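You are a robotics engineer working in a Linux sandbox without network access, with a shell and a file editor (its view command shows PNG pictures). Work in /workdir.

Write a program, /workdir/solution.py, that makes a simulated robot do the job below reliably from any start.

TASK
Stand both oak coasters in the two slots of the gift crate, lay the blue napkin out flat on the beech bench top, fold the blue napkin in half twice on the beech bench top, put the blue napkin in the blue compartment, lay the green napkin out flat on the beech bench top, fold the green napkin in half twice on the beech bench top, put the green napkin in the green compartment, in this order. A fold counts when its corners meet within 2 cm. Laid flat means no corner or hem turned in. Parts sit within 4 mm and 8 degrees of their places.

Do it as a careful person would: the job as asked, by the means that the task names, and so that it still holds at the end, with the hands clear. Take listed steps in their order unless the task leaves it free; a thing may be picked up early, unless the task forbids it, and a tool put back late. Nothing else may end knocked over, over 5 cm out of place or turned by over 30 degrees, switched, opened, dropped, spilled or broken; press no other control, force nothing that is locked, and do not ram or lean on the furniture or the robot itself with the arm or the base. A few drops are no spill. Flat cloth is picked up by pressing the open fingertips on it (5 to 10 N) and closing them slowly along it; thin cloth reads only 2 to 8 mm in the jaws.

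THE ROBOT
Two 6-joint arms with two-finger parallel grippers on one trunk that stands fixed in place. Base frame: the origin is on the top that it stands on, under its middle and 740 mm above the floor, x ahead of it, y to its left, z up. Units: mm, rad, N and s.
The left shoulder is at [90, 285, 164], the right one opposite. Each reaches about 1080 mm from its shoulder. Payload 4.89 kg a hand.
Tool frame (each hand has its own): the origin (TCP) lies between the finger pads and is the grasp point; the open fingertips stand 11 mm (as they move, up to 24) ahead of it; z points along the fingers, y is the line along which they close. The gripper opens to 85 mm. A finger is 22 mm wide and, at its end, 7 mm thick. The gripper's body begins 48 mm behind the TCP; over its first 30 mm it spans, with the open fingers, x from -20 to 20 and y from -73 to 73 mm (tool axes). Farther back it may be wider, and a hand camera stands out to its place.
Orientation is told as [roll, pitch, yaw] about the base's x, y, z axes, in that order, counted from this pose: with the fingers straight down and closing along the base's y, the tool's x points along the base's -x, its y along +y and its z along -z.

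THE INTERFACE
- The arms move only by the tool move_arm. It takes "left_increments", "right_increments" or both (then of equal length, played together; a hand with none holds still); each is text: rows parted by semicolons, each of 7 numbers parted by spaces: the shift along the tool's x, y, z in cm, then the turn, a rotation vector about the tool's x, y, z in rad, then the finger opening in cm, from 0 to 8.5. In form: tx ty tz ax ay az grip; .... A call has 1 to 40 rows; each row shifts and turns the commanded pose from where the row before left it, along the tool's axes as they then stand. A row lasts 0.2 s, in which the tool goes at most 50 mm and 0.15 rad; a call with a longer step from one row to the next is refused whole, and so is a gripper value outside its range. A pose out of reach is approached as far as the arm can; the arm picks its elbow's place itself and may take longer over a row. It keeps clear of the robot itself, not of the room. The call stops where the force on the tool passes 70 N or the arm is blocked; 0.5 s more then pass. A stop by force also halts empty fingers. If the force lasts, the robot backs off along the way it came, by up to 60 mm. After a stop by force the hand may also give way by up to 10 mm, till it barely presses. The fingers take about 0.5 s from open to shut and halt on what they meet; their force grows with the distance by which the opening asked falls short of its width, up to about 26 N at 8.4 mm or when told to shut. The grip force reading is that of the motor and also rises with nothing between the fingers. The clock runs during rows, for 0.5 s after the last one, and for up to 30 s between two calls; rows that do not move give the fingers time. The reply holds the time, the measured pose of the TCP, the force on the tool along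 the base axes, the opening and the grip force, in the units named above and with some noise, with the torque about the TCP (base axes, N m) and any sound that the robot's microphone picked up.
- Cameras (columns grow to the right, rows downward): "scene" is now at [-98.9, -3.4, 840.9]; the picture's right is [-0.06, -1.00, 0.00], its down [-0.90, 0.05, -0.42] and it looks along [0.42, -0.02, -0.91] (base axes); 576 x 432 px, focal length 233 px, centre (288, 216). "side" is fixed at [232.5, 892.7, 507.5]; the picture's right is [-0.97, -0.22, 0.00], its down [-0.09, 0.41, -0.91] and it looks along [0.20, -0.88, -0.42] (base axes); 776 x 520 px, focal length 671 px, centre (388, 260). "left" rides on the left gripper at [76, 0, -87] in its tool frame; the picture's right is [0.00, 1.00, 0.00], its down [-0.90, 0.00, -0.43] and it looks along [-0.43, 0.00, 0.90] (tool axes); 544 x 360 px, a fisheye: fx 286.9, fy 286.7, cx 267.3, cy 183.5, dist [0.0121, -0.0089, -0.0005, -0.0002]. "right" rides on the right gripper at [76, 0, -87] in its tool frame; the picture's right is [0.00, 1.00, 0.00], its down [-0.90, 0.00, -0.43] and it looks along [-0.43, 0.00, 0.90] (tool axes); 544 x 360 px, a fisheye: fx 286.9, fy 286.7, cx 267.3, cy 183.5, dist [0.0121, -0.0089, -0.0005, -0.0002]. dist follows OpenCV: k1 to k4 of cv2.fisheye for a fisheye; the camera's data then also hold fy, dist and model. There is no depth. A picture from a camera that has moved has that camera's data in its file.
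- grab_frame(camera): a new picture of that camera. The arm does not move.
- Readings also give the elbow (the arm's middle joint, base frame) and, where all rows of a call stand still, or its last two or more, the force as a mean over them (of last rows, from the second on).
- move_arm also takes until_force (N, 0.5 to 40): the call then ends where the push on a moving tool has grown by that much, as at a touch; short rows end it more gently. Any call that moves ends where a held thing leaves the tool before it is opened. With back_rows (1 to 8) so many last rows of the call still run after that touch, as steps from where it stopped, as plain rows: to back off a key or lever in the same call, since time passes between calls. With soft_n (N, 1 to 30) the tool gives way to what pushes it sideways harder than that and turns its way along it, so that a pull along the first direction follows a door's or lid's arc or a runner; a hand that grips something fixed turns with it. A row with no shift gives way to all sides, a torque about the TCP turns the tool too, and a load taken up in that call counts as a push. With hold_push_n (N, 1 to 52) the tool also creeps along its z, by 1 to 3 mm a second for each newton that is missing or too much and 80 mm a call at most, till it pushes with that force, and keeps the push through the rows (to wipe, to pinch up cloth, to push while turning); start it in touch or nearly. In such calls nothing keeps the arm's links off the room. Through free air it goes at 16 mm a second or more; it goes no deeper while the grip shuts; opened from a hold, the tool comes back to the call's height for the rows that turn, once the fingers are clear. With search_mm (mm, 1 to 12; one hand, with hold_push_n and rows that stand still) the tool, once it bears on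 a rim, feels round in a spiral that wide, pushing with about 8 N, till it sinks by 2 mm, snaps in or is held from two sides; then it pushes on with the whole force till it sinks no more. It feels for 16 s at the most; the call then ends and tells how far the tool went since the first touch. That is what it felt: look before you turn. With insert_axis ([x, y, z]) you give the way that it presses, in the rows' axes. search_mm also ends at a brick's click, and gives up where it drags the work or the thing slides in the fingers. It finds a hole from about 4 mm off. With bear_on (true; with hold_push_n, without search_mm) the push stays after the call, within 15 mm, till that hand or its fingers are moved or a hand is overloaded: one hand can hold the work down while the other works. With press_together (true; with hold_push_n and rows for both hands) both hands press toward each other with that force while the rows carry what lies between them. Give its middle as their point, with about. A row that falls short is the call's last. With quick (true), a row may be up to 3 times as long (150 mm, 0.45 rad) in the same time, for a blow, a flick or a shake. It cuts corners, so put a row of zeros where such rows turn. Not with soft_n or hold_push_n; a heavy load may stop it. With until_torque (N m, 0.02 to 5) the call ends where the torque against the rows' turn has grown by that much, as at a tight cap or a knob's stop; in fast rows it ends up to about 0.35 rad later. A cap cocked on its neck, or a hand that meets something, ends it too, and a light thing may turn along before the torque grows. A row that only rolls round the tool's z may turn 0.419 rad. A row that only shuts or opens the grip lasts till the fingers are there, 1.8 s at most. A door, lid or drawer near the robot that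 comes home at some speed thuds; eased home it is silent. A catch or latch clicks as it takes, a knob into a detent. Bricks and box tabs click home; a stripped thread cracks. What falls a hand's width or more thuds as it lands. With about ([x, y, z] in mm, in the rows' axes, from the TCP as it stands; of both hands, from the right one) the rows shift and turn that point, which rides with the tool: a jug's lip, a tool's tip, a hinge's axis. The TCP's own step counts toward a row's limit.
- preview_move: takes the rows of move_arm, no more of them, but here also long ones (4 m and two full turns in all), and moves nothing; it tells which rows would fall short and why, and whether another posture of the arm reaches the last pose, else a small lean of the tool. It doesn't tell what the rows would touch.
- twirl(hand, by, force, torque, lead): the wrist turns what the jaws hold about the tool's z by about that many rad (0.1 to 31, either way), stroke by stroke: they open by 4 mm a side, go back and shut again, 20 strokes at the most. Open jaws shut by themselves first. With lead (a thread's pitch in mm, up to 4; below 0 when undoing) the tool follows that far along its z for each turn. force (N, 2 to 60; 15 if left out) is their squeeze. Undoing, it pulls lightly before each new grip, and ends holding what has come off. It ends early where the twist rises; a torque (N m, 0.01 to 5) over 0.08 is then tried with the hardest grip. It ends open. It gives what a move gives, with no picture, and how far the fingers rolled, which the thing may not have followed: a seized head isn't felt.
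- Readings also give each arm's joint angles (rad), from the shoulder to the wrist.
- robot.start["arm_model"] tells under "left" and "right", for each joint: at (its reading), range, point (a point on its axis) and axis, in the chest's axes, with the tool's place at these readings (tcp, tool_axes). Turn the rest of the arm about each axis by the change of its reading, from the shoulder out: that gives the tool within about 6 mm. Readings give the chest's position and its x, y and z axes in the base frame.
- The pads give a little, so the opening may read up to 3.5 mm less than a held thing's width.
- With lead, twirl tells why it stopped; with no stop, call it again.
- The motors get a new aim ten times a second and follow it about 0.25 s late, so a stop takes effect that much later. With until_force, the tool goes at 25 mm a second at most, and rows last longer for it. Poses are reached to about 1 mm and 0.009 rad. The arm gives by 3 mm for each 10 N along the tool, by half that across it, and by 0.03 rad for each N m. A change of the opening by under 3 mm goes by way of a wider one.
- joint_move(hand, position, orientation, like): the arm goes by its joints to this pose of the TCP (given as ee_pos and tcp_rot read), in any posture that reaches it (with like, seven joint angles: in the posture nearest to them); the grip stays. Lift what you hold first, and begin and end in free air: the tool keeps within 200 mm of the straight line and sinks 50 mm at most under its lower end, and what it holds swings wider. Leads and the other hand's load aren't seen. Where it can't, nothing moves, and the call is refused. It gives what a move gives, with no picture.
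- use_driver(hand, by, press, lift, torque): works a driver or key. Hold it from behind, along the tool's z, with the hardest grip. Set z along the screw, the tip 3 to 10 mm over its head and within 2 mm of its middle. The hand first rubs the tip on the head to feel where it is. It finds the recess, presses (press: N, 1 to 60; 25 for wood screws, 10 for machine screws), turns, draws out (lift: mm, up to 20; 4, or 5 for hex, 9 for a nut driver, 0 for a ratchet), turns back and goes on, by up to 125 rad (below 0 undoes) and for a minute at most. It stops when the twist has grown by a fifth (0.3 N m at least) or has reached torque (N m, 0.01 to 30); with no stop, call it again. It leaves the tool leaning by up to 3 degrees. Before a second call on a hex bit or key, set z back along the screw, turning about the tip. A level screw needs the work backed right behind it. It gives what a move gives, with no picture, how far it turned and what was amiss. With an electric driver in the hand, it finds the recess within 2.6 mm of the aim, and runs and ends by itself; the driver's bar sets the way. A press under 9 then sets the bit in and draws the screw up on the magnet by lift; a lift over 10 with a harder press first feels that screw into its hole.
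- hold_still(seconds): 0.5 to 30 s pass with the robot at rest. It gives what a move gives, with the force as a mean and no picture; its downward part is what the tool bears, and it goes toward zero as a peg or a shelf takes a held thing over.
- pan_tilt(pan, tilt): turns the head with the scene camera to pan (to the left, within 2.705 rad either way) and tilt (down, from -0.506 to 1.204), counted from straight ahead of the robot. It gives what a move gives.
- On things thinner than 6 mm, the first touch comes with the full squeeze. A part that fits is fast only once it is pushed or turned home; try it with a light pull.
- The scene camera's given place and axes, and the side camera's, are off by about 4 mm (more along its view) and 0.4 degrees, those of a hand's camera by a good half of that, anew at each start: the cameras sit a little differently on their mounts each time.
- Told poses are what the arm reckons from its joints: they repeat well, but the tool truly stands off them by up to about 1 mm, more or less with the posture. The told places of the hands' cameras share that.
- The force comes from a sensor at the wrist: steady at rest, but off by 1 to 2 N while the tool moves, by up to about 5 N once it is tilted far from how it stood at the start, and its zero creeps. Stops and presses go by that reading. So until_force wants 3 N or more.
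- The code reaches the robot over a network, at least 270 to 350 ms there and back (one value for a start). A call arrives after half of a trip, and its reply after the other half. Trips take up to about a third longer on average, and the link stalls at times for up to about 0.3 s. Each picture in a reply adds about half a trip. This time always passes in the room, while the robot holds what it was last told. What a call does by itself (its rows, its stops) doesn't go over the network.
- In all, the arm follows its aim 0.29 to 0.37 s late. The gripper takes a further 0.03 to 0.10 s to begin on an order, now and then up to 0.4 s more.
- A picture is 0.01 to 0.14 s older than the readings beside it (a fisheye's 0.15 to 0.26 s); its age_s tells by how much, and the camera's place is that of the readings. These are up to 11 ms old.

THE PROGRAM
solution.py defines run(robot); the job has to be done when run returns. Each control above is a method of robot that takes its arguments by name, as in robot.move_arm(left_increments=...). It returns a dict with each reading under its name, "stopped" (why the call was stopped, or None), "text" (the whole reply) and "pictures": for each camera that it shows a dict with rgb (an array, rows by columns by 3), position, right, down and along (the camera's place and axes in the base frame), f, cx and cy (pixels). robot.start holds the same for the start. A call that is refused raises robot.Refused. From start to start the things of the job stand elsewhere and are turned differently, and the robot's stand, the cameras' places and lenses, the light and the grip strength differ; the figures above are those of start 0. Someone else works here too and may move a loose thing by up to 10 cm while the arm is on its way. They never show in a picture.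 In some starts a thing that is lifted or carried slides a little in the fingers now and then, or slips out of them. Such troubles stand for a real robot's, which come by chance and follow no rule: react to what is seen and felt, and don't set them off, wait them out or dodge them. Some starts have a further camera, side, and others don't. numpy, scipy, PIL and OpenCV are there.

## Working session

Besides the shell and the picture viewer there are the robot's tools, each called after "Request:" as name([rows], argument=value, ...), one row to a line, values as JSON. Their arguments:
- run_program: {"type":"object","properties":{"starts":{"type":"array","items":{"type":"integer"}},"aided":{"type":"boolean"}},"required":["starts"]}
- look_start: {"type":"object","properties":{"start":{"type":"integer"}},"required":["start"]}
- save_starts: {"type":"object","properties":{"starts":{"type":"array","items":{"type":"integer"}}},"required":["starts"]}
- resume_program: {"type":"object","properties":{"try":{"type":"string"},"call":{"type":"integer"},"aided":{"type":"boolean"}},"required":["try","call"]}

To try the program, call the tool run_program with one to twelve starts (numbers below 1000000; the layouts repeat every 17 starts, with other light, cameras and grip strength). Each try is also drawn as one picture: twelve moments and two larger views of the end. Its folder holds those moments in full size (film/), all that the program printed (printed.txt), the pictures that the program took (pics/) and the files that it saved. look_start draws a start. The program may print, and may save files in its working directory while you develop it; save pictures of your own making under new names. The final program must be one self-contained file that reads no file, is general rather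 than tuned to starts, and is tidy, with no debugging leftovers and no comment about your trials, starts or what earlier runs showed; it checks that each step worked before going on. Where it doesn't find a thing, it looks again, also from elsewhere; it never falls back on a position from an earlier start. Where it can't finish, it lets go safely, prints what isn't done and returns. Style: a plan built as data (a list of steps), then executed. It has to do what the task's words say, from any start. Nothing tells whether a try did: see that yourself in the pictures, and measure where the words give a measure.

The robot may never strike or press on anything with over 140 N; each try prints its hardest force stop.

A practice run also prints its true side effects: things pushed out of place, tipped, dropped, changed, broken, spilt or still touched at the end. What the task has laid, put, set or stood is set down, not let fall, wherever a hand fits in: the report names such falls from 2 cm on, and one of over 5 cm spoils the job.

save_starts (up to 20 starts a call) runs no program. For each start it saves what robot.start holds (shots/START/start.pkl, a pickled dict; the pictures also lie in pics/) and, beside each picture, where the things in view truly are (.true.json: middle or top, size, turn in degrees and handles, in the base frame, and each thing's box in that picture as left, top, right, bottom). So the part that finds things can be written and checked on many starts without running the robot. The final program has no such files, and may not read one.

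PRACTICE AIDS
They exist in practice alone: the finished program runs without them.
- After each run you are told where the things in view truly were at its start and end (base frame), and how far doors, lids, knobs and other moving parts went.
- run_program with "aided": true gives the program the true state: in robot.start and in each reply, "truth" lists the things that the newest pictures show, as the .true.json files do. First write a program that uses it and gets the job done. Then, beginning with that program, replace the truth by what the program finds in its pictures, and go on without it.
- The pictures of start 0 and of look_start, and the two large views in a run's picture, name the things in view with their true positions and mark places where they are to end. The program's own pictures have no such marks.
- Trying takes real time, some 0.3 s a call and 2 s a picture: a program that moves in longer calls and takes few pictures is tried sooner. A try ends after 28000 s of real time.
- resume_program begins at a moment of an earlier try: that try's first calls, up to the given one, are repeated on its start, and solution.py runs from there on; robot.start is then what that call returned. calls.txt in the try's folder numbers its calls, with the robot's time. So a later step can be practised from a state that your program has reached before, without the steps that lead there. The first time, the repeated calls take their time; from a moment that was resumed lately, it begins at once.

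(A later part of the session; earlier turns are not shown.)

```bash
cd /workdir && cat src/geo.py src/motion.py
```

```text
"""Packs the gift crate: two coasters into its slots, two napkins laid out, folded twice and put away.

Lengths are in mm and angles in rad, in the robot's base frame.
"""
import re
from collections import namedtuple
from functools import partial

import cv2
import numpy as np
from scipy import ndimage
from scipy.spatial.transform import Rotation

SIDE = 250.0  # of a napkin
CRATE = np.array([90.0, 198.0])  # half its length and width
COMPARTMENT = 84.0  # half its side
COMPARTMENT_Y = {"green": 108.0, "blue": -108.0}
SLOT_Y = 12.25
RIM_TOP, FLOOR_TOP = 36.0, 6.0
COASTER_TOP = 98.0  # as it stands in its holder
WORK_SPOT = np.array([230.0, -25.0])  # the stretch of bench before the crate that both hands reach
UP = np.array([0.0, 0.0, 1.0])


class Trouble(Exception):
    """A step did not go as planned."""


# ---------------------------------------------------------------- geometry

def length(v):
    return float(np.linalg.norm(v))


def unit(v):
    return v / max(length(v), 1e-9)


def heading(angle):
    return np.array([np.cos(angle), np.sin(angle)])


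def bearing(v):
    return float(np.arctan2(v[1], v[0]))


def left_of(v):
    return np.array([-v[1], v[0]])


def cross(a, b):
    return a[..., 0] * b[..., 1] - a[..., 1] * b[..., 0]


def nearest_angle(angle, middle, period=2 * np.pi):
    return (angle - middle + period / 2) % period - period / 2 + middle


def spin(angle):
    return Rotation.from_euler("z", angle).as_matrix()


def degrees_within(most, step):
    return np.radians(np.arange(-most, most + step / 2, step))


def grid(*marks):
    return np.stack(np.meshgrid(*marks, indexing="ij"), -1)


def meeting(a, u, b, v):
    """Where the line through a along u meets that through b along v."""
    return a + u * cross(b - a, v) / (cross(u, v) or 1e-9)


def fit_line(points):
    """A point on the best line, its direction from the first point to the last, and the scatter about it."""
    middle = points.mean(0)
    _, spread, axes = np.linalg.svd(points - middle, full_matrices=False)
    return middle, axes[0] * np.sign(axes[0] @ (points[-1] - points[0]) + 1e-9), spread[-1] / np.sqrt(len(points))


def sides(corners):
    return list(zip(corners, np.roll(corners, -1, 0)))


def side_lengths(corners):
    return np.array([length(b - a) for a, b in sides(corners)])


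def facing(corners, way):
    """The corners in an order that begins with the two of the side that faces that way."""
    return np.roll(corners, -int(np.argmax([(a + b) @ way for a, b in sides(corners)])), 0)


class Place:
    """A middle and a turn on the bench; score tells how well a picture bore it out."""

    def __init__(self, middle, yaw, score=0.0):
        self.middle, self.yaw, self.score = np.array(middle, float), float(yaw), score
        self.axes = np.array([heading(yaw), left_of(heading(yaw))])

    def at(self, points):
        return self.middle + np.asarray(points, float) @ self.axes

    def local(self, points):
        return (np.asarray(points, float) - self.middle) @ self.axes.T

    def clearance(self, points, half):
        """How far the nearest of the points stays outside a box that is centred here."""
        return (np.abs(self.local(points)) - half).max(-1).min()


class View:
    """A picture with its camera's place and lens."""

    def __init__(self, picture):
        self.rgb = np.ascontiguousarray(picture["rgb"])
        self.pos = np.array(picture["position"], float)
        u, _, vt = np.linalg.svd(np.array([picture["right"], picture["down"], picture["along"]], float))
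        self.axes = u @ vt
        self.f = np.array([picture["f"], picture.get("fy", picture["f"])], float)
        self.c = np.array([picture["cx"], picture["cy"]], float)
        self.dist = np.array(picture["dist"], float) if picture.get("model") == "fisheye" else None

    def bend(self, theta):
        t2, k = theta * theta, self.dist
        return theta * (1 + t2 * (k[0] + t2 * (k[1] + t2 * (k[2] + t2 * k[3]))))

    def project(self, points):
        q = (np.asarray(points, float) - self.pos) @ self.axes.T
        if self.dist is None:
            xy = q[..., :2] / np.maximum(q[..., 2:], 1e-3)
        else:
            r = np.maximum(np.linalg.norm(q[..., :2], axis=-1, keepdims=True), 1e-9)
            xy = q[..., :2] / r * self.bend(np.minimum(np.arctan2(r, q[..., 2:]), 1.5))
        return xy * self.f + self.c

    def rays(self, pixels):
        xy = (np.asarray(pixels, float) - self.c) / self.f
        if self.dist is None:
            d = np.concatenate([xy, np.ones_like(xy[..., :1])], -1)
        else:
            r = np.maximum(np.linalg.norm(xy, axis=-1, keepdims=True), 1e-9)
            theta = r.copy()
            for _ in range(6):
                theta += r - self.bend(theta)
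            d = np.concatenate([xy / r * np.sin(theta), np.cos(theta)], -1)
        d = d @ self.axes
        return d / np.linalg.norm(d, axis=-1, keepdims=True)

    def on_level(self, pixels, z):
        """The points of the level z that these pixels show."""
        d = self.rays(pixels)
        return (self.pos + d * ((z - self.pos[2]) / np.minimum(d[..., 2:], -1e-3)))[..., :2]

    def pixels(self, points, z):
        return self.project(np.concatenate([points, np.full_like(points[..., :1], z)], -1))

    def sample(self, image, points, z):
        """An image's values at a grid of points on the level z; zero where the camera does not see them."""
        return cv2.remap(image, self.pixels(points, z).astype(np.float32), None, cv2.INTER_LINEAR)

    def blank(self, image, place, half, levels, zoom=1):
        """Clears the part of an image, enlarged by zoom, that shows a box."""
        points = place.at(grid(*[np.linspace(-h, h, 9) for h in half]).reshape(-1, 2))
        pixels = np.concatenate([self.pixels(points, z) for z in levels])
        cv2.fillConvexPoly(image, cv2.convexHull(np.round(pixels * zoom).astype(np.int32)), 0)
from geo import *  #src
# ---------------------------------------------------------------- moving the arms

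HANDS = ("left", "right")
OUTWARD = {"left": 1.0, "right": -1.0}
OTHER = {"left": "right", "right": "left"}
ARM_BASE = {hand: np.array([60.0, 420.0 * OUTWARD[hand]]) for hand in HANDS}
FINGERS_DOWN = np.diag([-1.0, 1.0, -1.0])
OPEN = 85.0
TIP = 24.0  # how far the shut fingertips stand ahead of the TCP


def turned(yaw=0.0, pitch=0.0, roll=0.0):
    """Tool axes for an orientation as the robot tells it."""
    return Rotation.from_euler("xyz", [roll, pitch, yaw]).as_matrix() @ FINGERS_DOWN


def turn_between(a, b):
    return Rotation.from_matrix(a.T @ b).as_rotvec()


def tip_ahead(opening):
    """How far the fingertips stand ahead of the TCP."""
    return np.sqrt(56.8 ** 2 - (opening / 2 - 5.4) ** 2) - 32.0


def mid_yaw(hand, pos):
    """The yaw at which the last wrist joint is in the middle of its range, with the tool upright at pos."""
    reach = np.asarray(pos)[:2] - ARM_BASE[hand]
    return bearing(reach) + OUTWARD[hand] * np.arcsin(min(127.0 / length(reach), 1.0))


def ramp(rows):
    """Parts of a way, for a move that speeds up and slows down and needs so many rows at full speed."""
    speeds = np.ones(int(np.ceil(rows)) + 1)
    speeds[[0, -1]] = 0.5
    return np.cumsum(speeds) / speeds.sum()


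class Pose:
    """A tool pose with a finger opening."""

    def __init__(self, pos, axes, grip):
        self.pos, self.axes, self.grip = np.array(pos, float), axes, float(grip)

    def but(self, by=0.0, z=None, axes=None, grip=None):
        new = Pose(self.pos + by, self.axes if axes is None else axes, self.grip if grip is None else grip)
        if z is not None:
            new.pos[2] = z
        return new

    def spun(self, angle):
        return self.but(axes=spin(angle) @ self.axes)

    def toward(self, other, part):
        turn = Rotation.from_rotvec(turn_between(self.axes, other.axes) * part).as_matrix()
        return Pose(self.pos + (other.pos - self.pos) * part, self.axes @ turn,
                    self.grip + (other.grip - self.grip) * part)

    def yaw(self, hand):
        """The yaw, unwrapped to lie within the range of that hand's wrist."""
        return nearest_angle(bearing(-self.axes[:, 0]), mid_yaw(hand, self.pos))

    def fingertips(self):
        return self.pos + self.axes[:, 2] * tip_ahead(self.grip)


def parked(hand):
    return Pose([330, 290 * OUTWARD[hand], 300], turned(-0.8 * OUTWARD[hand]), OPEN)


def halfway(hand):
    """A pose between an upright tool and one that looks across to the other hand."""
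    return Pose([330, 150 * OUTWARD[hand], 310], turned(-1.08 * OUTWARD[hand], -0.5), OPEN)


def rows_text(start, poses):
    rows = []
    for pose in poses:
        shift = start.axes.T @ (pose.pos - start.pos) / 10
        values = [*shift, *turn_between(start.axes, pose.axes), np.clip(pose.grip, 0, OPEN) / 10]
        rows.append(" ".join(f"{value:.5f}" for value in values))
        start = pose
    return ";".join(rows)


def straight_tracks(start, goals, step, turn):
    """Even rows from the start poses to the goals."""
    count = int(np.ceil(max(max(length(goal.pos - start[hand].pos) / step, 1e-6,
                                length(turn_between(start[hand].axes, goal.axes)) / turn)
                            for hand, goal in goals.items())))
    return {hand: [start[hand].toward(goal, (i + 1) / count) for i in range(count)] for hand, goal in goals.items()}


def gentle_tracks(start, goals, step, turn):
    """Rows that begin and end slowly and turn each wrist the way round that its range allows."""
    ways, count = {}, 2
    for hand, goal in goals.items():
        swing = goal.yaw(hand) - start[hand].yaw(hand)
        unswung = goal.spun(-swing)
        ways[hand] = (unswung, swing)
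        angle = np.hypot(swing, length(turn_between(start[hand].axes, unswung.axes)))
        count = max(count, length(goal.pos - start[hand].pos) / step, angle / turn)
    return {hand: [start[hand].toward(unswung, part).spun(swing * part) for part in ramp(count)]
            for hand, (unswung, swing) in ways.items()}


class Arms:
    """Both arms, moved by absolute poses. A leg is a dict that gives a pose for each hand that moves."""

    def __init__(self, robot):
        self.robot, self.reply = robot, robot.start
        self.aim = {hand: self.measured(hand) for hand in HANDS}
        self.holding = {}  # for each hand that holds something, the opening below which it has lost it

    def opening(self, hand):
        return self.reply[hand + "_opening"]

    def measured(self, hand):
        roll, pitch, yaw = self.reply[hand + "_tcp_rot"]
        return Pose(self.reply[hand + "_ee_pos"], turned(yaw, pitch, roll), min(self.opening(hand), OPEN))

    def play(self, tracks, **options):
        """Sends one pose a row for each hand named; tells whether a touch that was watched for ended it."""
        count = len(next(iter(tracks.values())))
        for first in range(0, count, 40):
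            part = {hand: track[first:first + 40] for hand, track in tracks.items()}
            texts = {hand + "_increments": rows_text(self.aim[hand], part[hand]) for hand in part}
            self.reply = self.robot.move_arm(**texts, **options)
            stop = self.reply["stopped"]
            for hand in part:
                aim, now = part[hand][-1], self.measured(hand)
                astray = length(now.pos - aim.pos) > 8 or length(turn_between(now.axes, aim.axes)) > 0.05
                if astray and not stop and "hold_push_n" not in options: log("ASTRAY", hand, aim.pos, now.pos, self.reply["text"][:200])  #dev
                self.aim[hand] = now.but(grip=aim.grip) if stop or astray or "hold_push_n" in options else aim
            if stop and "until_force" not in options: log("STOP", stop)  #dev
            self.check_holds()
            if stop and "left the tool" in stop:
                done = first + int(re.search(r"\d+|$", stop).group() or 1)
                rest = [{hand: track[i] for hand, track in tracks.items()} for i in range(done, count)]
                return bool(rest) and self.move(*rest, **options)
            if stop and "until_force" not in options:
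                raise Trouble(stop)
            if stop:
                return True
        return False

    def check_holds(self):
        lost = [hand for hand, least in self.holding.items() if self.opening(hand) < least]
        for hand in lost:
            del self.holding[hand]
        if lost:
            raise Trouble(f"the {lost[0]} hand lost its hold")

    def follow(self, legs, make_tracks, step, turn, options):
        hands = [hand for hand in HANDS if any(hand in leg for leg in legs)]
        last, tracks = dict(self.aim), {hand: [] for hand in hands}
        for leg in legs:
            part = make_tracks(last, {hand: leg.get(hand, last[hand]) for hand in hands}, step, turn)
            for hand in hands:
                tracks[hand] += part[hand]
                last[hand] = part[hand][-1]
        return self.play(tracks, **options)

    def move(self, *legs, step=45.0, turn=0.14, **options):
        """Goes through the legs at an even pace of at most step mm a row."""
        return self.follow(legs, straight_tracks, step, turn, options)

    def route(self, *legs, step=45.0, turn=0.14, **options):
        """Goes through the legs and slows down at the end of each."""
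        return self.follow(legs, gentle_tracks, step, turn, options)

    def park(self, hands=HANDS):
        """Opens these hands a little, lifts them clear and takes them aside."""
        eased = {hand: self.aim[hand].but(grip=max(self.opening(hand), 18)) for hand in hands}
        lifted = {hand: pose.but(z=max(pose.pos[2], 220)) for hand, pose in eased.items()}
        upright = {hand: halfway(hand) for hand in hands if self.aim[hand].axes[2, 2] > -0.8}
        self.route(eased, lifted, upright, {hand: parked(hand) for hand in hands})
```

```bash
cd /workdir && cat src/sight.py src/bench.py src/plan.py src/dev.py src/devrun.py
```

```text
from geo import *  #src
# ---------------------------------------------------------------- seeing cloth

def log_colours(view):
    """Brightness, redness and blueness as logarithms, counted from those of the bench."""
    r, g, b = cv2.split(np.log(cv2.GaussianBlur(view.rgb.astype(np.float32), (0, 0), 0.6) + 4))
    colours = np.dstack([g, r - g, b - g])
    wood = colours[(r - b > 0.35) & (r - b < 1.0) & (r - g > 0.1) & (r - g < 0.36) & (g > np.percentile(g, 40))]
    return colours - np.median(wood if len(wood) > 500 else colours.reshape(-1, 3), axis=0)


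def colour_mask(view, colour, zoom=1):
    """Where a picture, enlarged by zoom, shows blue or green."""
    smooth = cv2.GaussianBlur(view.rgb.astype(np.float32), (0, 0), 0.7)
    r, g, b = cv2.split(cv2.resize(smooth, None, fx=zoom, fy=zoom, interpolation=cv2.INTER_LINEAR))
    if colour == "blue":
        mask = (b > 1.1 * r + 4) & (b > 1.03 * g + 2)
    else:
        mask = (g > r + 2) & (g > 1.12 * b + 3)
    return cv2.morphologyEx(mask.astype(np.uint8), cv2.MORPH_OPEN, np.ones((3, 3), np.uint8))


def contours_of(mask):
    contours, _ = cv2.findContours(mask, cv2.RETR_EXTERNAL, cv2.CHAIN_APPROX_NONE)
    return [contour for contour in contours if len(contour) > 40]


# A convex corner of an outline; doubt is near 0 for a crisp right angle.
Corner = namedtuple("Corner", "index tip inward doubt")


class Outline:
    """The edge of a cloth on the bench, counter-clockwise in steps of 2 mm."""

    def __init__(self, points):
        if cross(points, np.roll(points, -1, 0)).sum() < 0:
            points = points[::-1]
        for _ in range(2):
            points = (np.roll(points, 1, 0) + points + np.roll(points, -1, 0)) / 3
        ring = np.vstack([points, points[:1]])
        way = np.r_[0, np.cumsum(np.linalg.norm(np.diff(ring, axis=0), axis=1))]
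        marks = np.arange(0, way[-1], 2.0)
        self.points = np.stack([np.interp(marks, way, ring[:, k]) for k in range(2)], 1)
        self.polygon = self.points.astype(np.float32)
        moments = cv2.moments(self.polygon)
        self.area = moments["m00"]
        self.middle = np.array([moments["m10"], moments["m01"]]) / max(self.area, 1e-9)

    def stretch(self, first, last):
        count = len(self.points)
        return self.points[(first + np.arange((last - first) % count + 1)) % count]

    def depth(self, point):
        """How far a point lies inside (negative: outside)."""
        return cv2.pointPolygonTest(self.polygon, (float(point[0]), float(point[1])), True)

    def box(self):
        """The corners, counter-clockwise, of the smallest rectangle round it."""
        corners = cv2.boxPoints(cv2.minAreaRect(self.polygon)).astype(float)
        return corners if cross(corners[1] - corners[0], corners[2] - corners[1]) > 0 else corners[::-1]

    def quad(self):
        """The corners, counter-clockwise, where lines through its four sides meet."""
        corners = self.box()
        for _ in range(2):
            lines = []
            for a, b in sides(corners):
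                along, off = (self.points - a) @ (b - a) / length(b - a) ** 2, cross(unit(b - a), self.points - a)
                side = (along > 0.14) & (along < 0.86) & (off < 35)
                if side.sum() < 8:
                    return self.box()
                lines.append(fit_line(self.points[side])[:2])
            corners = np.array([meeting(*lines[k - 1], *lines[k]) for k in range(4)])
        return corners

    def dents(self, corners):
        """For each side of a quad, how far the cloth falls short of it at the worst, its corners included."""
        return np.array([max(-self.depth(point) for point in np.linspace(a, b, 15)) for a, b in sides(corners)])

    def corners(self):
        p = self.points
        back, on = np.roll(p, 9, 0) - p, np.roll(p, -9, 0) - p
        angles = np.arctan2(cross(on, back), (on * back).sum(1)) % (2 * np.pi)
        sharpest = angles <= ndimage.minimum_filter1d(angles, 17, mode="wrap")
        found = []
        for i in np.nonzero(sharpest & (angles < np.radians(145)))[0]:
            a, u, rough_a = fit_line(self.stretch(i - 16, i - 3)[::-1])
            b, v, rough_b = fit_line(self.stretch(i + 3, i + 16))
            if abs(cross(u, v)) > 0.2:
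                meet = meeting(a, u, b, v)
                blunt = np.linalg.norm(self.stretch(i - 4, i + 4) - meet, axis=1).min()
                skew = abs(np.degrees(np.arccos(u @ v)) - 88)
                doubt = skew / 12 + (max(blunt - 2, 0) + 2 * (rough_a + rough_b)) / 2.5
                found.append(Corner(i, meet if blunt < 6 else p[i], unit(u + v), doubt))
        return found

    def hems(self):
        """Stretches from corner to corner that may be a whole hem, each with the doubt that it is one."""
        corners, found = self.corners(), []
        for a in corners:
            for b in corners:
                span = length(b.tip - a.tip)
                if SIDE - 55 < span < SIDE + 13:
                    bow = np.abs(cross(unit(b.tip - a.tip), self.stretch(a.index, b.index) - a.tip)).max()
                    better, worse = sorted([a.doubt, b.doubt])
                    found.append((better + min(worse, 6) / 2 + bow / 8 + max(SIDE - 5 - span, 0) / 15, a.tip, b.tip))
        return found


def patches(view, mask, colour, z):
    """Outlines of the parts of a colour mask, at twice the picture's size, that lie at height z; teal is not blue."""
    blueness, found = log_colours(view)[..., 2], []
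    for contour in contours_of(mask):
        filled = cv2.drawContours(np.zeros_like(mask), [contour], 0, 1, -1)[::2, ::2] > 0
        points = view.on_level((contour[:, 0] - 0.5) / 2, z)
        if filled.any() and np.abs(points).max() < 1200 and (colour != "blue" or np.median(blueness[filled]) > 0.41):
            found.append(Outline(points))
    return [outline for outline in found if outline.area > 2500]


def silhouette(view, backdrop, colour):
    """Where a hanging napkin may be: its colour, or, as grazing light bleaches it, a change from the backdrop."""
    rows, columns = np.indices(view.rgb.shape[:2])
    source = backdrop.project(view.pos + 1500 * view.rays(np.stack([columns, rows], -1))).astype(np.float32)
    before = cv2.remap(backdrop.rgb, source, None, cv2.INTER_LINEAR, borderMode=cv2.BORDER_REPLICATE)
    before, now = (np.log(cv2.GaussianBlur(rgb.astype(np.float32), (0, 0), 0.7) + 12) for rgb in (before, view.rgb))
    coloured = colour_mask(view, colour) > 0
    now -= np.median((now - before)[~coloured & (before.max(-1) < np.log(250))], axis=0)
    near = np.ones((3, 3), np.uint8)
    change = np.maximum(cv2.erode(before, near) - now, now - cv2.dilate(before, near)).max(-1)
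    changed = (change > 0.16) & (ndimage.distance_transform_edt(~coloured) < 45)
    mask = cv2.morphologyEx((changed | coloured).astype(np.uint8), cv2.MORPH_CLOSE, np.ones((5, 7), np.uint8))
    return cv2.dilate(mask, np.ones((3, 9), np.uint8))


def carve(shots):
    """The points that all silhouettes allow, counted from the hold and in axes that turn with the holding hand."""
    span = np.arange(-135.0, 136.0, 3.0)
    cells = grid(span, span, -np.arange(90.0, 360.0, 3.0))
    points = cells.reshape(-1, 3)
    left = np.arange(len(points))
    for view, mask, hold, yaw in shots:
        pixels = np.round(view.project(hold + points[left] @ spin(yaw).T)).astype(int)
        pixels = np.clip(pixels, 0, np.array(mask.shape[::-1]) - 1)
        left = left[mask[pixels[:, 1], pixels[:, 0]] > 0]
    solid = np.zeros(len(points), bool)
    solid[left] = True
    labels, count = ndimage.label(solid.reshape(cells.shape[:3]), np.ones((3, 3, 3)))
    return points[labels.ravel() == 1 + np.bincount(labels.ravel())[1:].argmax()] if count else points[:0]


# ---------------------------------------------------------------- seeing the crate and the coasters

def mirrored(*boxes):
    """Boxes (x, y, length, width, weight) together with their mirror images in both axes."""
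    return [(sx * x, sy * y, *rest) for x, y, *rest in boxes for sx in (1, -1) for sy in (1, -1)]


FLOOR_PATTERN = [box for colour, own in (("green", np.array([1, 0])), ("blue", np.array([0, 1]))) for box in (
    (0, COMPARTMENT_Y[colour], 150, 150, own / 150 ** 2), (0, COMPARTMENT_Y[colour], 220, 216, -own / 220 ** 2 / 2))]
BLOCK_PATTERN = mirrored((65.5, SLOT_Y, 37, 11.7, 1 / 1200), (65.5, SLOT_Y, 47, 21.7, -1 / 2830),
                         (87, 110, 6, 160, -1 / 4800), (87, 110, 14, 160, 1 / 11200))
EDGE_PATTERN = [(-2.5, 0, 86, 10, 1.6 / 860), (-2.5, 0, 98, 22, -0.6 / 860)]  # its far chamfer is out of sight


def draw_pattern(boxes, half, cell):
    """The sum of weighted boxes as an array that is centred on the origin."""
    marks = [np.arange(-n, n + 1) * cell for n in np.ceil(half / cell)]
    pattern = 0.0
    for x, y, long, wide, weight in boxes:
        cover = [np.clip((size / 2 - np.abs(m - mid)) / cell + 0.5, 0, 1)
                 for m, mid, size in zip(marks, (x, y), (long, wide))]
        pattern = pattern + np.outer(*cover)[..., None] * np.atleast_1d(weight) * cell ** 2
    return pattern.astype(np.float32)


def peak(values, index):
    """The place of a maximum between samples."""
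    if not 0 < index < len(values) - 1:
        return float(index)
    before, top, after = values[index - 1:index + 2]
    return index + 0.5 * (before - after) / min(before - 2 * top + after, -1e-9)


def match(view, image, boxes, z, guess, reach, turns, cell):
    """The place near a guess at which a pattern of boxes at height z fits an image best."""
    half = np.max([(abs(x) + long / 2, abs(y) + wide / 2) for x, y, long, wide, _ in boxes], axis=0)
    pattern = draw_pattern(boxes, half, cell)
    steps = np.ceil(np.broadcast_to(reach, 2) / cell)
    points = grid(*[np.arange(-n, n + 1) * cell for n in np.ceil(half / cell) + steps])
    found = []
    for turn in turns:
        frame = Place(guess.middle, guess.yaw + turn)
        scores = cv2.matchTemplate(view.sample(image, frame.at(points), z), pattern, cv2.TM_CCORR)
        i, j = np.unravel_index(scores.argmax(), scores.shape)
        shift = (np.array([peak(scores[:, j], i), peak(scores[i], j)]) - steps) * cell
        found.append(Place(frame.at(shift), frame.yaw, float(scores[i, j])))
    scores = np.array([place.score for place in found])
    best = found[scores.argmax()]
    turn = np.interp(peak(scores, scores.argmax()), range(len(turns)), turns)
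    return Place(best.middle, guess.yaw + turn, best.score)


def spot_crate(view, guess, reach, turns):
    """The crate's rough place, by the colours of its two compartments."""
    floors = np.dstack([colour_mask(view, colour) for colour in ("green", "blue")]).astype(np.float32)
    return match(view, floors, FLOOR_PATTERN, (RIM_TOP + FLOOR_TOP) / 2, guess, reach, turns, 5.0)


def measure_crate(view, guess):
    """The crate's exact place, by the pale blocks at the ends of its slots and by its dark rim."""
    brightness = np.clip(log_colours(view)[..., 0], -0.9, 0.0)
    rough = match(view, brightness, BLOCK_PATTERN, RIM_TOP, guess, (25, 11), degrees_within(9, 1.5), 1.5)
    return match(view, brightness, BLOCK_PATTERN, RIM_TOP, rough, 3, degrees_within(1.2, 0.4), 0.5)


def find_edge(view, likeness, guess, reach, turns):
    """The top edge of an upright coaster, given how much each pixel looks like it."""
    rough = match(view, likeness, EDGE_PATTERN, COASTER_TOP, guess, reach, turns, 2.5)
    return match(view, likeness, EDGE_PATTERN, COASTER_TOP, rough, 6, degrees_within(6, 1.5), 0.8)
from motion import *  #src
from sight import *  #src
# ---------------------------------------------------------------- the bench

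FLOOR_POINTS = grid(*[np.arange(-COMPARTMENT, COMPARTMENT + 1, 1.5)] * 2)


def hang_pose(holder, yaw=0.0):
    """Where a hand holds a napkin up for the other one."""
    return Pose([345.0, 160.0 * OUTWARD[holder], 540.0], turned(yaw), 0)


def lookout(taker):
    """From where a hand looks at the napkin that the other one holds up."""
    yaw = halfway(taker).yaw(taker)
    return Pose([*(hang_pose(OTHER[taker]).pos[:2] - 175 * heading(yaw)), 315], turned(yaw, -1.15), OPEN)


class Bench:
    """What the cameras have told of the bench and the crate."""

    def __init__(self, arms):
        self.arms = arms
        self.camera_error = np.zeros(3)  # of the left hand's camera, in its tool's axes
        self.camera_checked = False
        self.crate = self.crate_view = None
        self.obstacles = []  # low things that the fingers keep off, each a place and half its size
        self.bare_floors = {}
        self.backdrops = {}

    def look(self, camera):
        view = View(self.arms.robot.grab_frame(camera=camera)["pictures"][camera])  #final
        view = snap(self.arms, camera)  #dev
        if camera == "left":
            view.pos -= self.arms.aim["left"].axes @ self.camera_error
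        return view

    def search_crate(self):
        """The crate's rough place, as the head's camera sees it."""
        for pan in (None, 0.0, 0.5, -0.5):
            if pan is not None:
                self.arms.route({hand: parked(hand).but(grip=self.arms.aim[hand].grip) for hand in HANDS})
                self.arms.robot.pan_tilt(pan=pan, tilt=1.15)
            crate = spot_crate(self.look("scene"), Place([400, 0], 0), 400, degrees_within(180, 6))
            log("spot", crate.middle, crate.yaw, crate.score)  #dev
            if crate.score > 1.0:
                return crate
        raise Trouble("the crate is not to be seen")

    def look_at_crate(self, turn=0.0):
        """Finds the crate's exact place from above, with the left hand."""
        self.crate = self.crate or self.search_crate()
        for _ in range(4):
            guess, yaw = self.crate, self.crate.yaw + turn
            above = Pose([*(guess.middle + 15 * heading(yaw)), 200], turned(yaw), self.arms.aim["left"].grip)
            aside = parked("right").but(by=[0, min(guess.middle[1], 0), 0])
            self.arms.route({"left": above, "right": aside})
            self.crate_view = self.look("left")
            rough = spot_crate(self.crate_view, guess, 130, degrees_within(30, 5))
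            self.crate = measure_crate(self.crate_view, rough) if rough.score > 0.9 else self.search_crate()
            log("crate", self.crate.middle, "%.1f deg, scores %.2f %.2f" % (np.degrees(self.crate.yaw), rough.score, self.crate.score), "true", truth(self.arms, "plywood gift crate"))  #dev
            if rough.score > 0.9 and length(self.crate.middle - guess.middle) < 20:
                return self.crate
        raise Trouble("the crate could not be measured")

    def check_camera(self):
        """Finds how far the left hand's camera is off: its error turns with the hand, the crate does not."""
        from_behind, from_before = self.look_at_crate(-np.pi), self.look_at_crate()
        error = (from_before.middle - from_behind.middle) / 2
        log("camera error", error)  #dev
        if length(error) < 12:
            self.camera_error = self.arms.aim["left"].axes.T @ np.r_[error, 0]
            self.camera_checked = True

    def note_backgrounds(self):
        """Takes the pictures against which a napkin shows up later: in its compartment and hanging in the air."""
        self.look_at_crate()
        self.bare_floors = {colour: self.floor_brightness(colour) for colour in COMPARTMENT_Y}
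        for taker in HANDS:
            self.arms.route({OTHER[taker]: hang_pose(OTHER[taker]).but(grip=OPEN), taker: halfway(taker)},
                            {taker: lookout(taker)})
            self.backdrops[taker] = self.look(taker)
            self.arms.route({taker: halfway(taker)})
        self.arms.route({hand: parked(hand) for hand in HANDS})

    def crate_colour(self, xs, ys):
        """The colour of a part of the crate's top in the last look at it."""
        colours = self.crate_view.sample(log_colours(self.crate_view), self.crate.at(grid(xs, ys)), RIM_TOP)
        return np.median(colours, axis=(0, 1))

    def compartment(self, colour):
        return Place(self.crate.at([0, COMPARTMENT_Y[colour]]), self.crate.yaw)

    def floor_brightness(self, colour):
        points = self.compartment(colour).at(FLOOR_POINTS)
        return self.crate_view.sample(log_colours(self.crate_view)[..., 0], points, FLOOR_TOP + 4)

    def contents(self, colour):
        """The outline of what lies in a compartment, by the change from its bare floor; None if nothing does."""
        change = cv2.GaussianBlur(self.floor_brightness(colour) - self.bare_floors[colour], (0, 0), 1.0)
        np.save("change_%s_%d" % (colour, NS[0]), change)  #dev
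        mask = cv2.morphologyEx((np.abs(change) > 0.08).astype(np.uint8), cv2.MORPH_OPEN, np.ones((7, 7), np.uint8))
        found = [Outline(self.compartment(colour).at(FLOOR_POINTS[contour[:, 0, 1], contour[:, 0, 0]]))
                 for contour in contours_of(mask)]
        return max((outline for outline in found if outline.area > 2500), key=lambda o: o.area, default=None)

    def has_room(self, hand, point, yaw, opening):
        """Whether an upright hand reaches down to a point, clear of the crate's walls and of the coasters."""
        frame = Place(point, yaw)
        fingers = frame.at(grid([-13, 13], np.linspace(-1, 1, 5) * (opening / 2 + 9)))
        body = frame.at([(-100, 0), (-76, -25), (-76, 25), (-50, 0), *grid([-20, 20], [-73, -36, 0, 36, 73]).reshape(-1, 2)])
        within = any(np.abs(self.compartment(colour).local(fingers)).max() < COMPARTMENT - 5 for colour in COMPARTMENT_Y)
        return (length(point - ARM_BASE[hand]) > 262 and 85 < point[0] < 660
                and abs(yaw - mid_yaw(hand, point)) < 2.9
                and (within or self.crate.clearance(fingers, CRATE) > 4)
                and self.crate.clearance(body, (52, 30)) > 0
                and all(place.clearance(fingers, half) > 0 for place, half in self.obstacles))
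from coasters import *  #src
from napkin import *  #src
# ---------------------------------------------------------------- the plan

# act is repeated until done tells so, at most tries times. Should ready no longer hold, the plan goes back by so many steps.
Step = namedtuple("Step", "text act done tries ready back", defaults=[lambda: True, 0])


def make_plan(bench, coasters, moves):
    plan = [Step("find the crate", bench.check_camera, lambda: bench.camera_checked, 3)]
    for name, slot in (("right", -SLOT_Y), ("left", SLOT_Y)):
        plan.append(Step(f"stand a coaster in the {name} slot",
                         partial(coasters.stand, slot), partial(coasters.stands_in, slot), 5))
    plan.append(Step("look the bench over", bench.note_backgrounds, lambda: len(bench.backdrops) == len(HANDS), 3))
    for colour in ("blue", "green"):
        napkin, name = Napkin(moves, colour), f"the {colour} napkin"
        plan += [Step(f"lay {name} out flat", napkin.open_up, napkin.is_flat, 30),
                 Step(f"fold {name} in half", napkin.fold_once, napkin.is_halved, 8, napkin.is_flat, 1),
                 Step(f"fold {name} in half again", napkin.fold_again, napkin.is_quartered, 10, napkin.is_halved, 2),
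                 Step(f"put {name} in its compartment", napkin.stow, napkin.is_stowed, 6, napkin.is_quartered, 3)]
    return plan


def let_go(arms, coasters, moves):
    """Sets down whatever is still held and takes both hands aside."""
    for _ in range(3):
        try:
            coasters.put_back()
            moves.set_down()
            return arms.park()
        except (Trouble, arms.robot.Refused) as trouble:
            print("While letting go:", trouble)
            log("LETGO", trouble)  #dev


def run(robot):
    arms = Arms(robot)
    bench = Bench(arms)
    coasters, moves = Coasters(bench), ClothMoves(bench)
    plan = make_plan(bench, coasters, moves)
    index, tries_left = 0, [step.tries for step in plan]
    index = dev_start(arms, bench, plan)  #dev
    while index < len(plan):
        step = plan[index]
        if arms.reply["t"] > VAR["limit"]: break  #dev
        try:
            if step.done():
                log("DONE", step.text, "t", arms.reply["t"], "call", CALLS[0])  #dev
                index += 1
            elif tries_left[index] <= 0:
                break
            elif not step.ready():
                log("BACK from", step.text, "call", CALLS[0])  #dev
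                index -= step.back
            else:
                log("ACT", step.text, "t", arms.reply["t"], "call", CALLS[0])  #dev
                step.act()
                tries_left[index] -= 1
        except (Trouble, robot.Refused) as trouble:
            print(f"Trouble at '{step.text}': {trouble}")  #final
            log("TROUBLE", step.text, trouble)  #dev
            let_go(arms, coasters, moves)
            tries_left[index] -= 1
            if tries_left[index] < 0:
                break
    let_go(arms, coasters, moves)
    print("Not done: " + "; ".join(step.text for step in plan[index:]) if index < len(plan) else "All done.")
    log("END", index, "t", arms.reply["t"])  #dev
# ---- development helpers (not part of the final program)
import os, time, json, inspect, traceback
from PIL import Image
np.set_printoptions(precision=1, suppress=True, linewidth=250)
NS, CALLS, COLOUR, VAR = [0], [0], ["blue napkin"], {}
def log(*a):
    with open("log.txt", "a") as f: print(*a, file=f)
def things(reply, name): return [t for t in reply.get("truth") or [] if t["name"] == name]
def truth(arms, name):
    return [(np.array(t["own_corners"]).astype(int).tolist(), t["lies_open"], t["top_z"]) if "own_corners" in t else (t["centre"], t.get("yaw"), t.get("tilt")) for t in things(LAST[0] or arms.reply, name)]
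LAST = [None]
def say(arms, tag, name, hands=("left", "right")):
    r = arms.reply
    s = " ".join("%s %s o%.1f f%s" % (h[0].upper(), np.round(r[h + "_ee_pos"]).astype(int).tolist(), r[h + "_opening"], np.round(r[h + "_wrist_force"]).astype(int).tolist()) for h in hands)
    log(tag, "t", r["t"], s, "TRUE", str(truth(arms, name)).replace(" ", ""))
def snap(arms, cam):
    q = arms.robot.grab_frame(camera=cam)
    NS[0] += 1
    os.makedirs("snaps", exist_ok=True)
    base = "snaps/%03d_%s_%s" % (NS[0], inspect.stack()[2].function.replace("_", ""), cam)
    p = q["pictures"][cam]
    Image.fromarray(p["rgb"]).save(base + ".png")
    d = {k: (v.tolist() if hasattr(v, "tolist") else v) for k, v in p.items() if k != "rgb"}
    d["truth"] = q.get("truth"); d["t"] = arms.reply["t"]; d["call"] = CALLS[0]; d["colour"] = COLOUR[0]
    json.dump(d, open(base + ".json", "w"))
    return View(p)
def start_no(): return int(os.getcwd().split("start")[-1].split("_")[0])
class Counting:
    def __init__(self, robot): self._r = robot
    def __getattr__(self, k):
        f = getattr(self._r, k)
        if k not in ("move_arm", "grab_frame", "pan_tilt", "hold_still"): return f
        def g(**kw):
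            CALLS[0] += 1
            LAST[0] = f(**kw)
            return LAST[0]
        return g
def dev_start(arms, bench, plan): return 0
plain_run = run
def run(robot):
    st = start_no()
    VAR.update(limit=1100, press2=9.0, end=35.0, pin=[8.0, 14.0][st % 2],
               tips=[[(0, 30, 0.0), (0.7, 40, np.pi / 2)], [(0, 40, np.pi / 2), (0.7, 30, 0.0)], [(0, 16, np.pi / 2), (0.7, 22, 0.0)]][st % 3])
    log(VAR)
    try: plain_run(Counting(robot))
    except Exception: log("CRASH", traceback.format_exc()[-900:]); print("crash")
```

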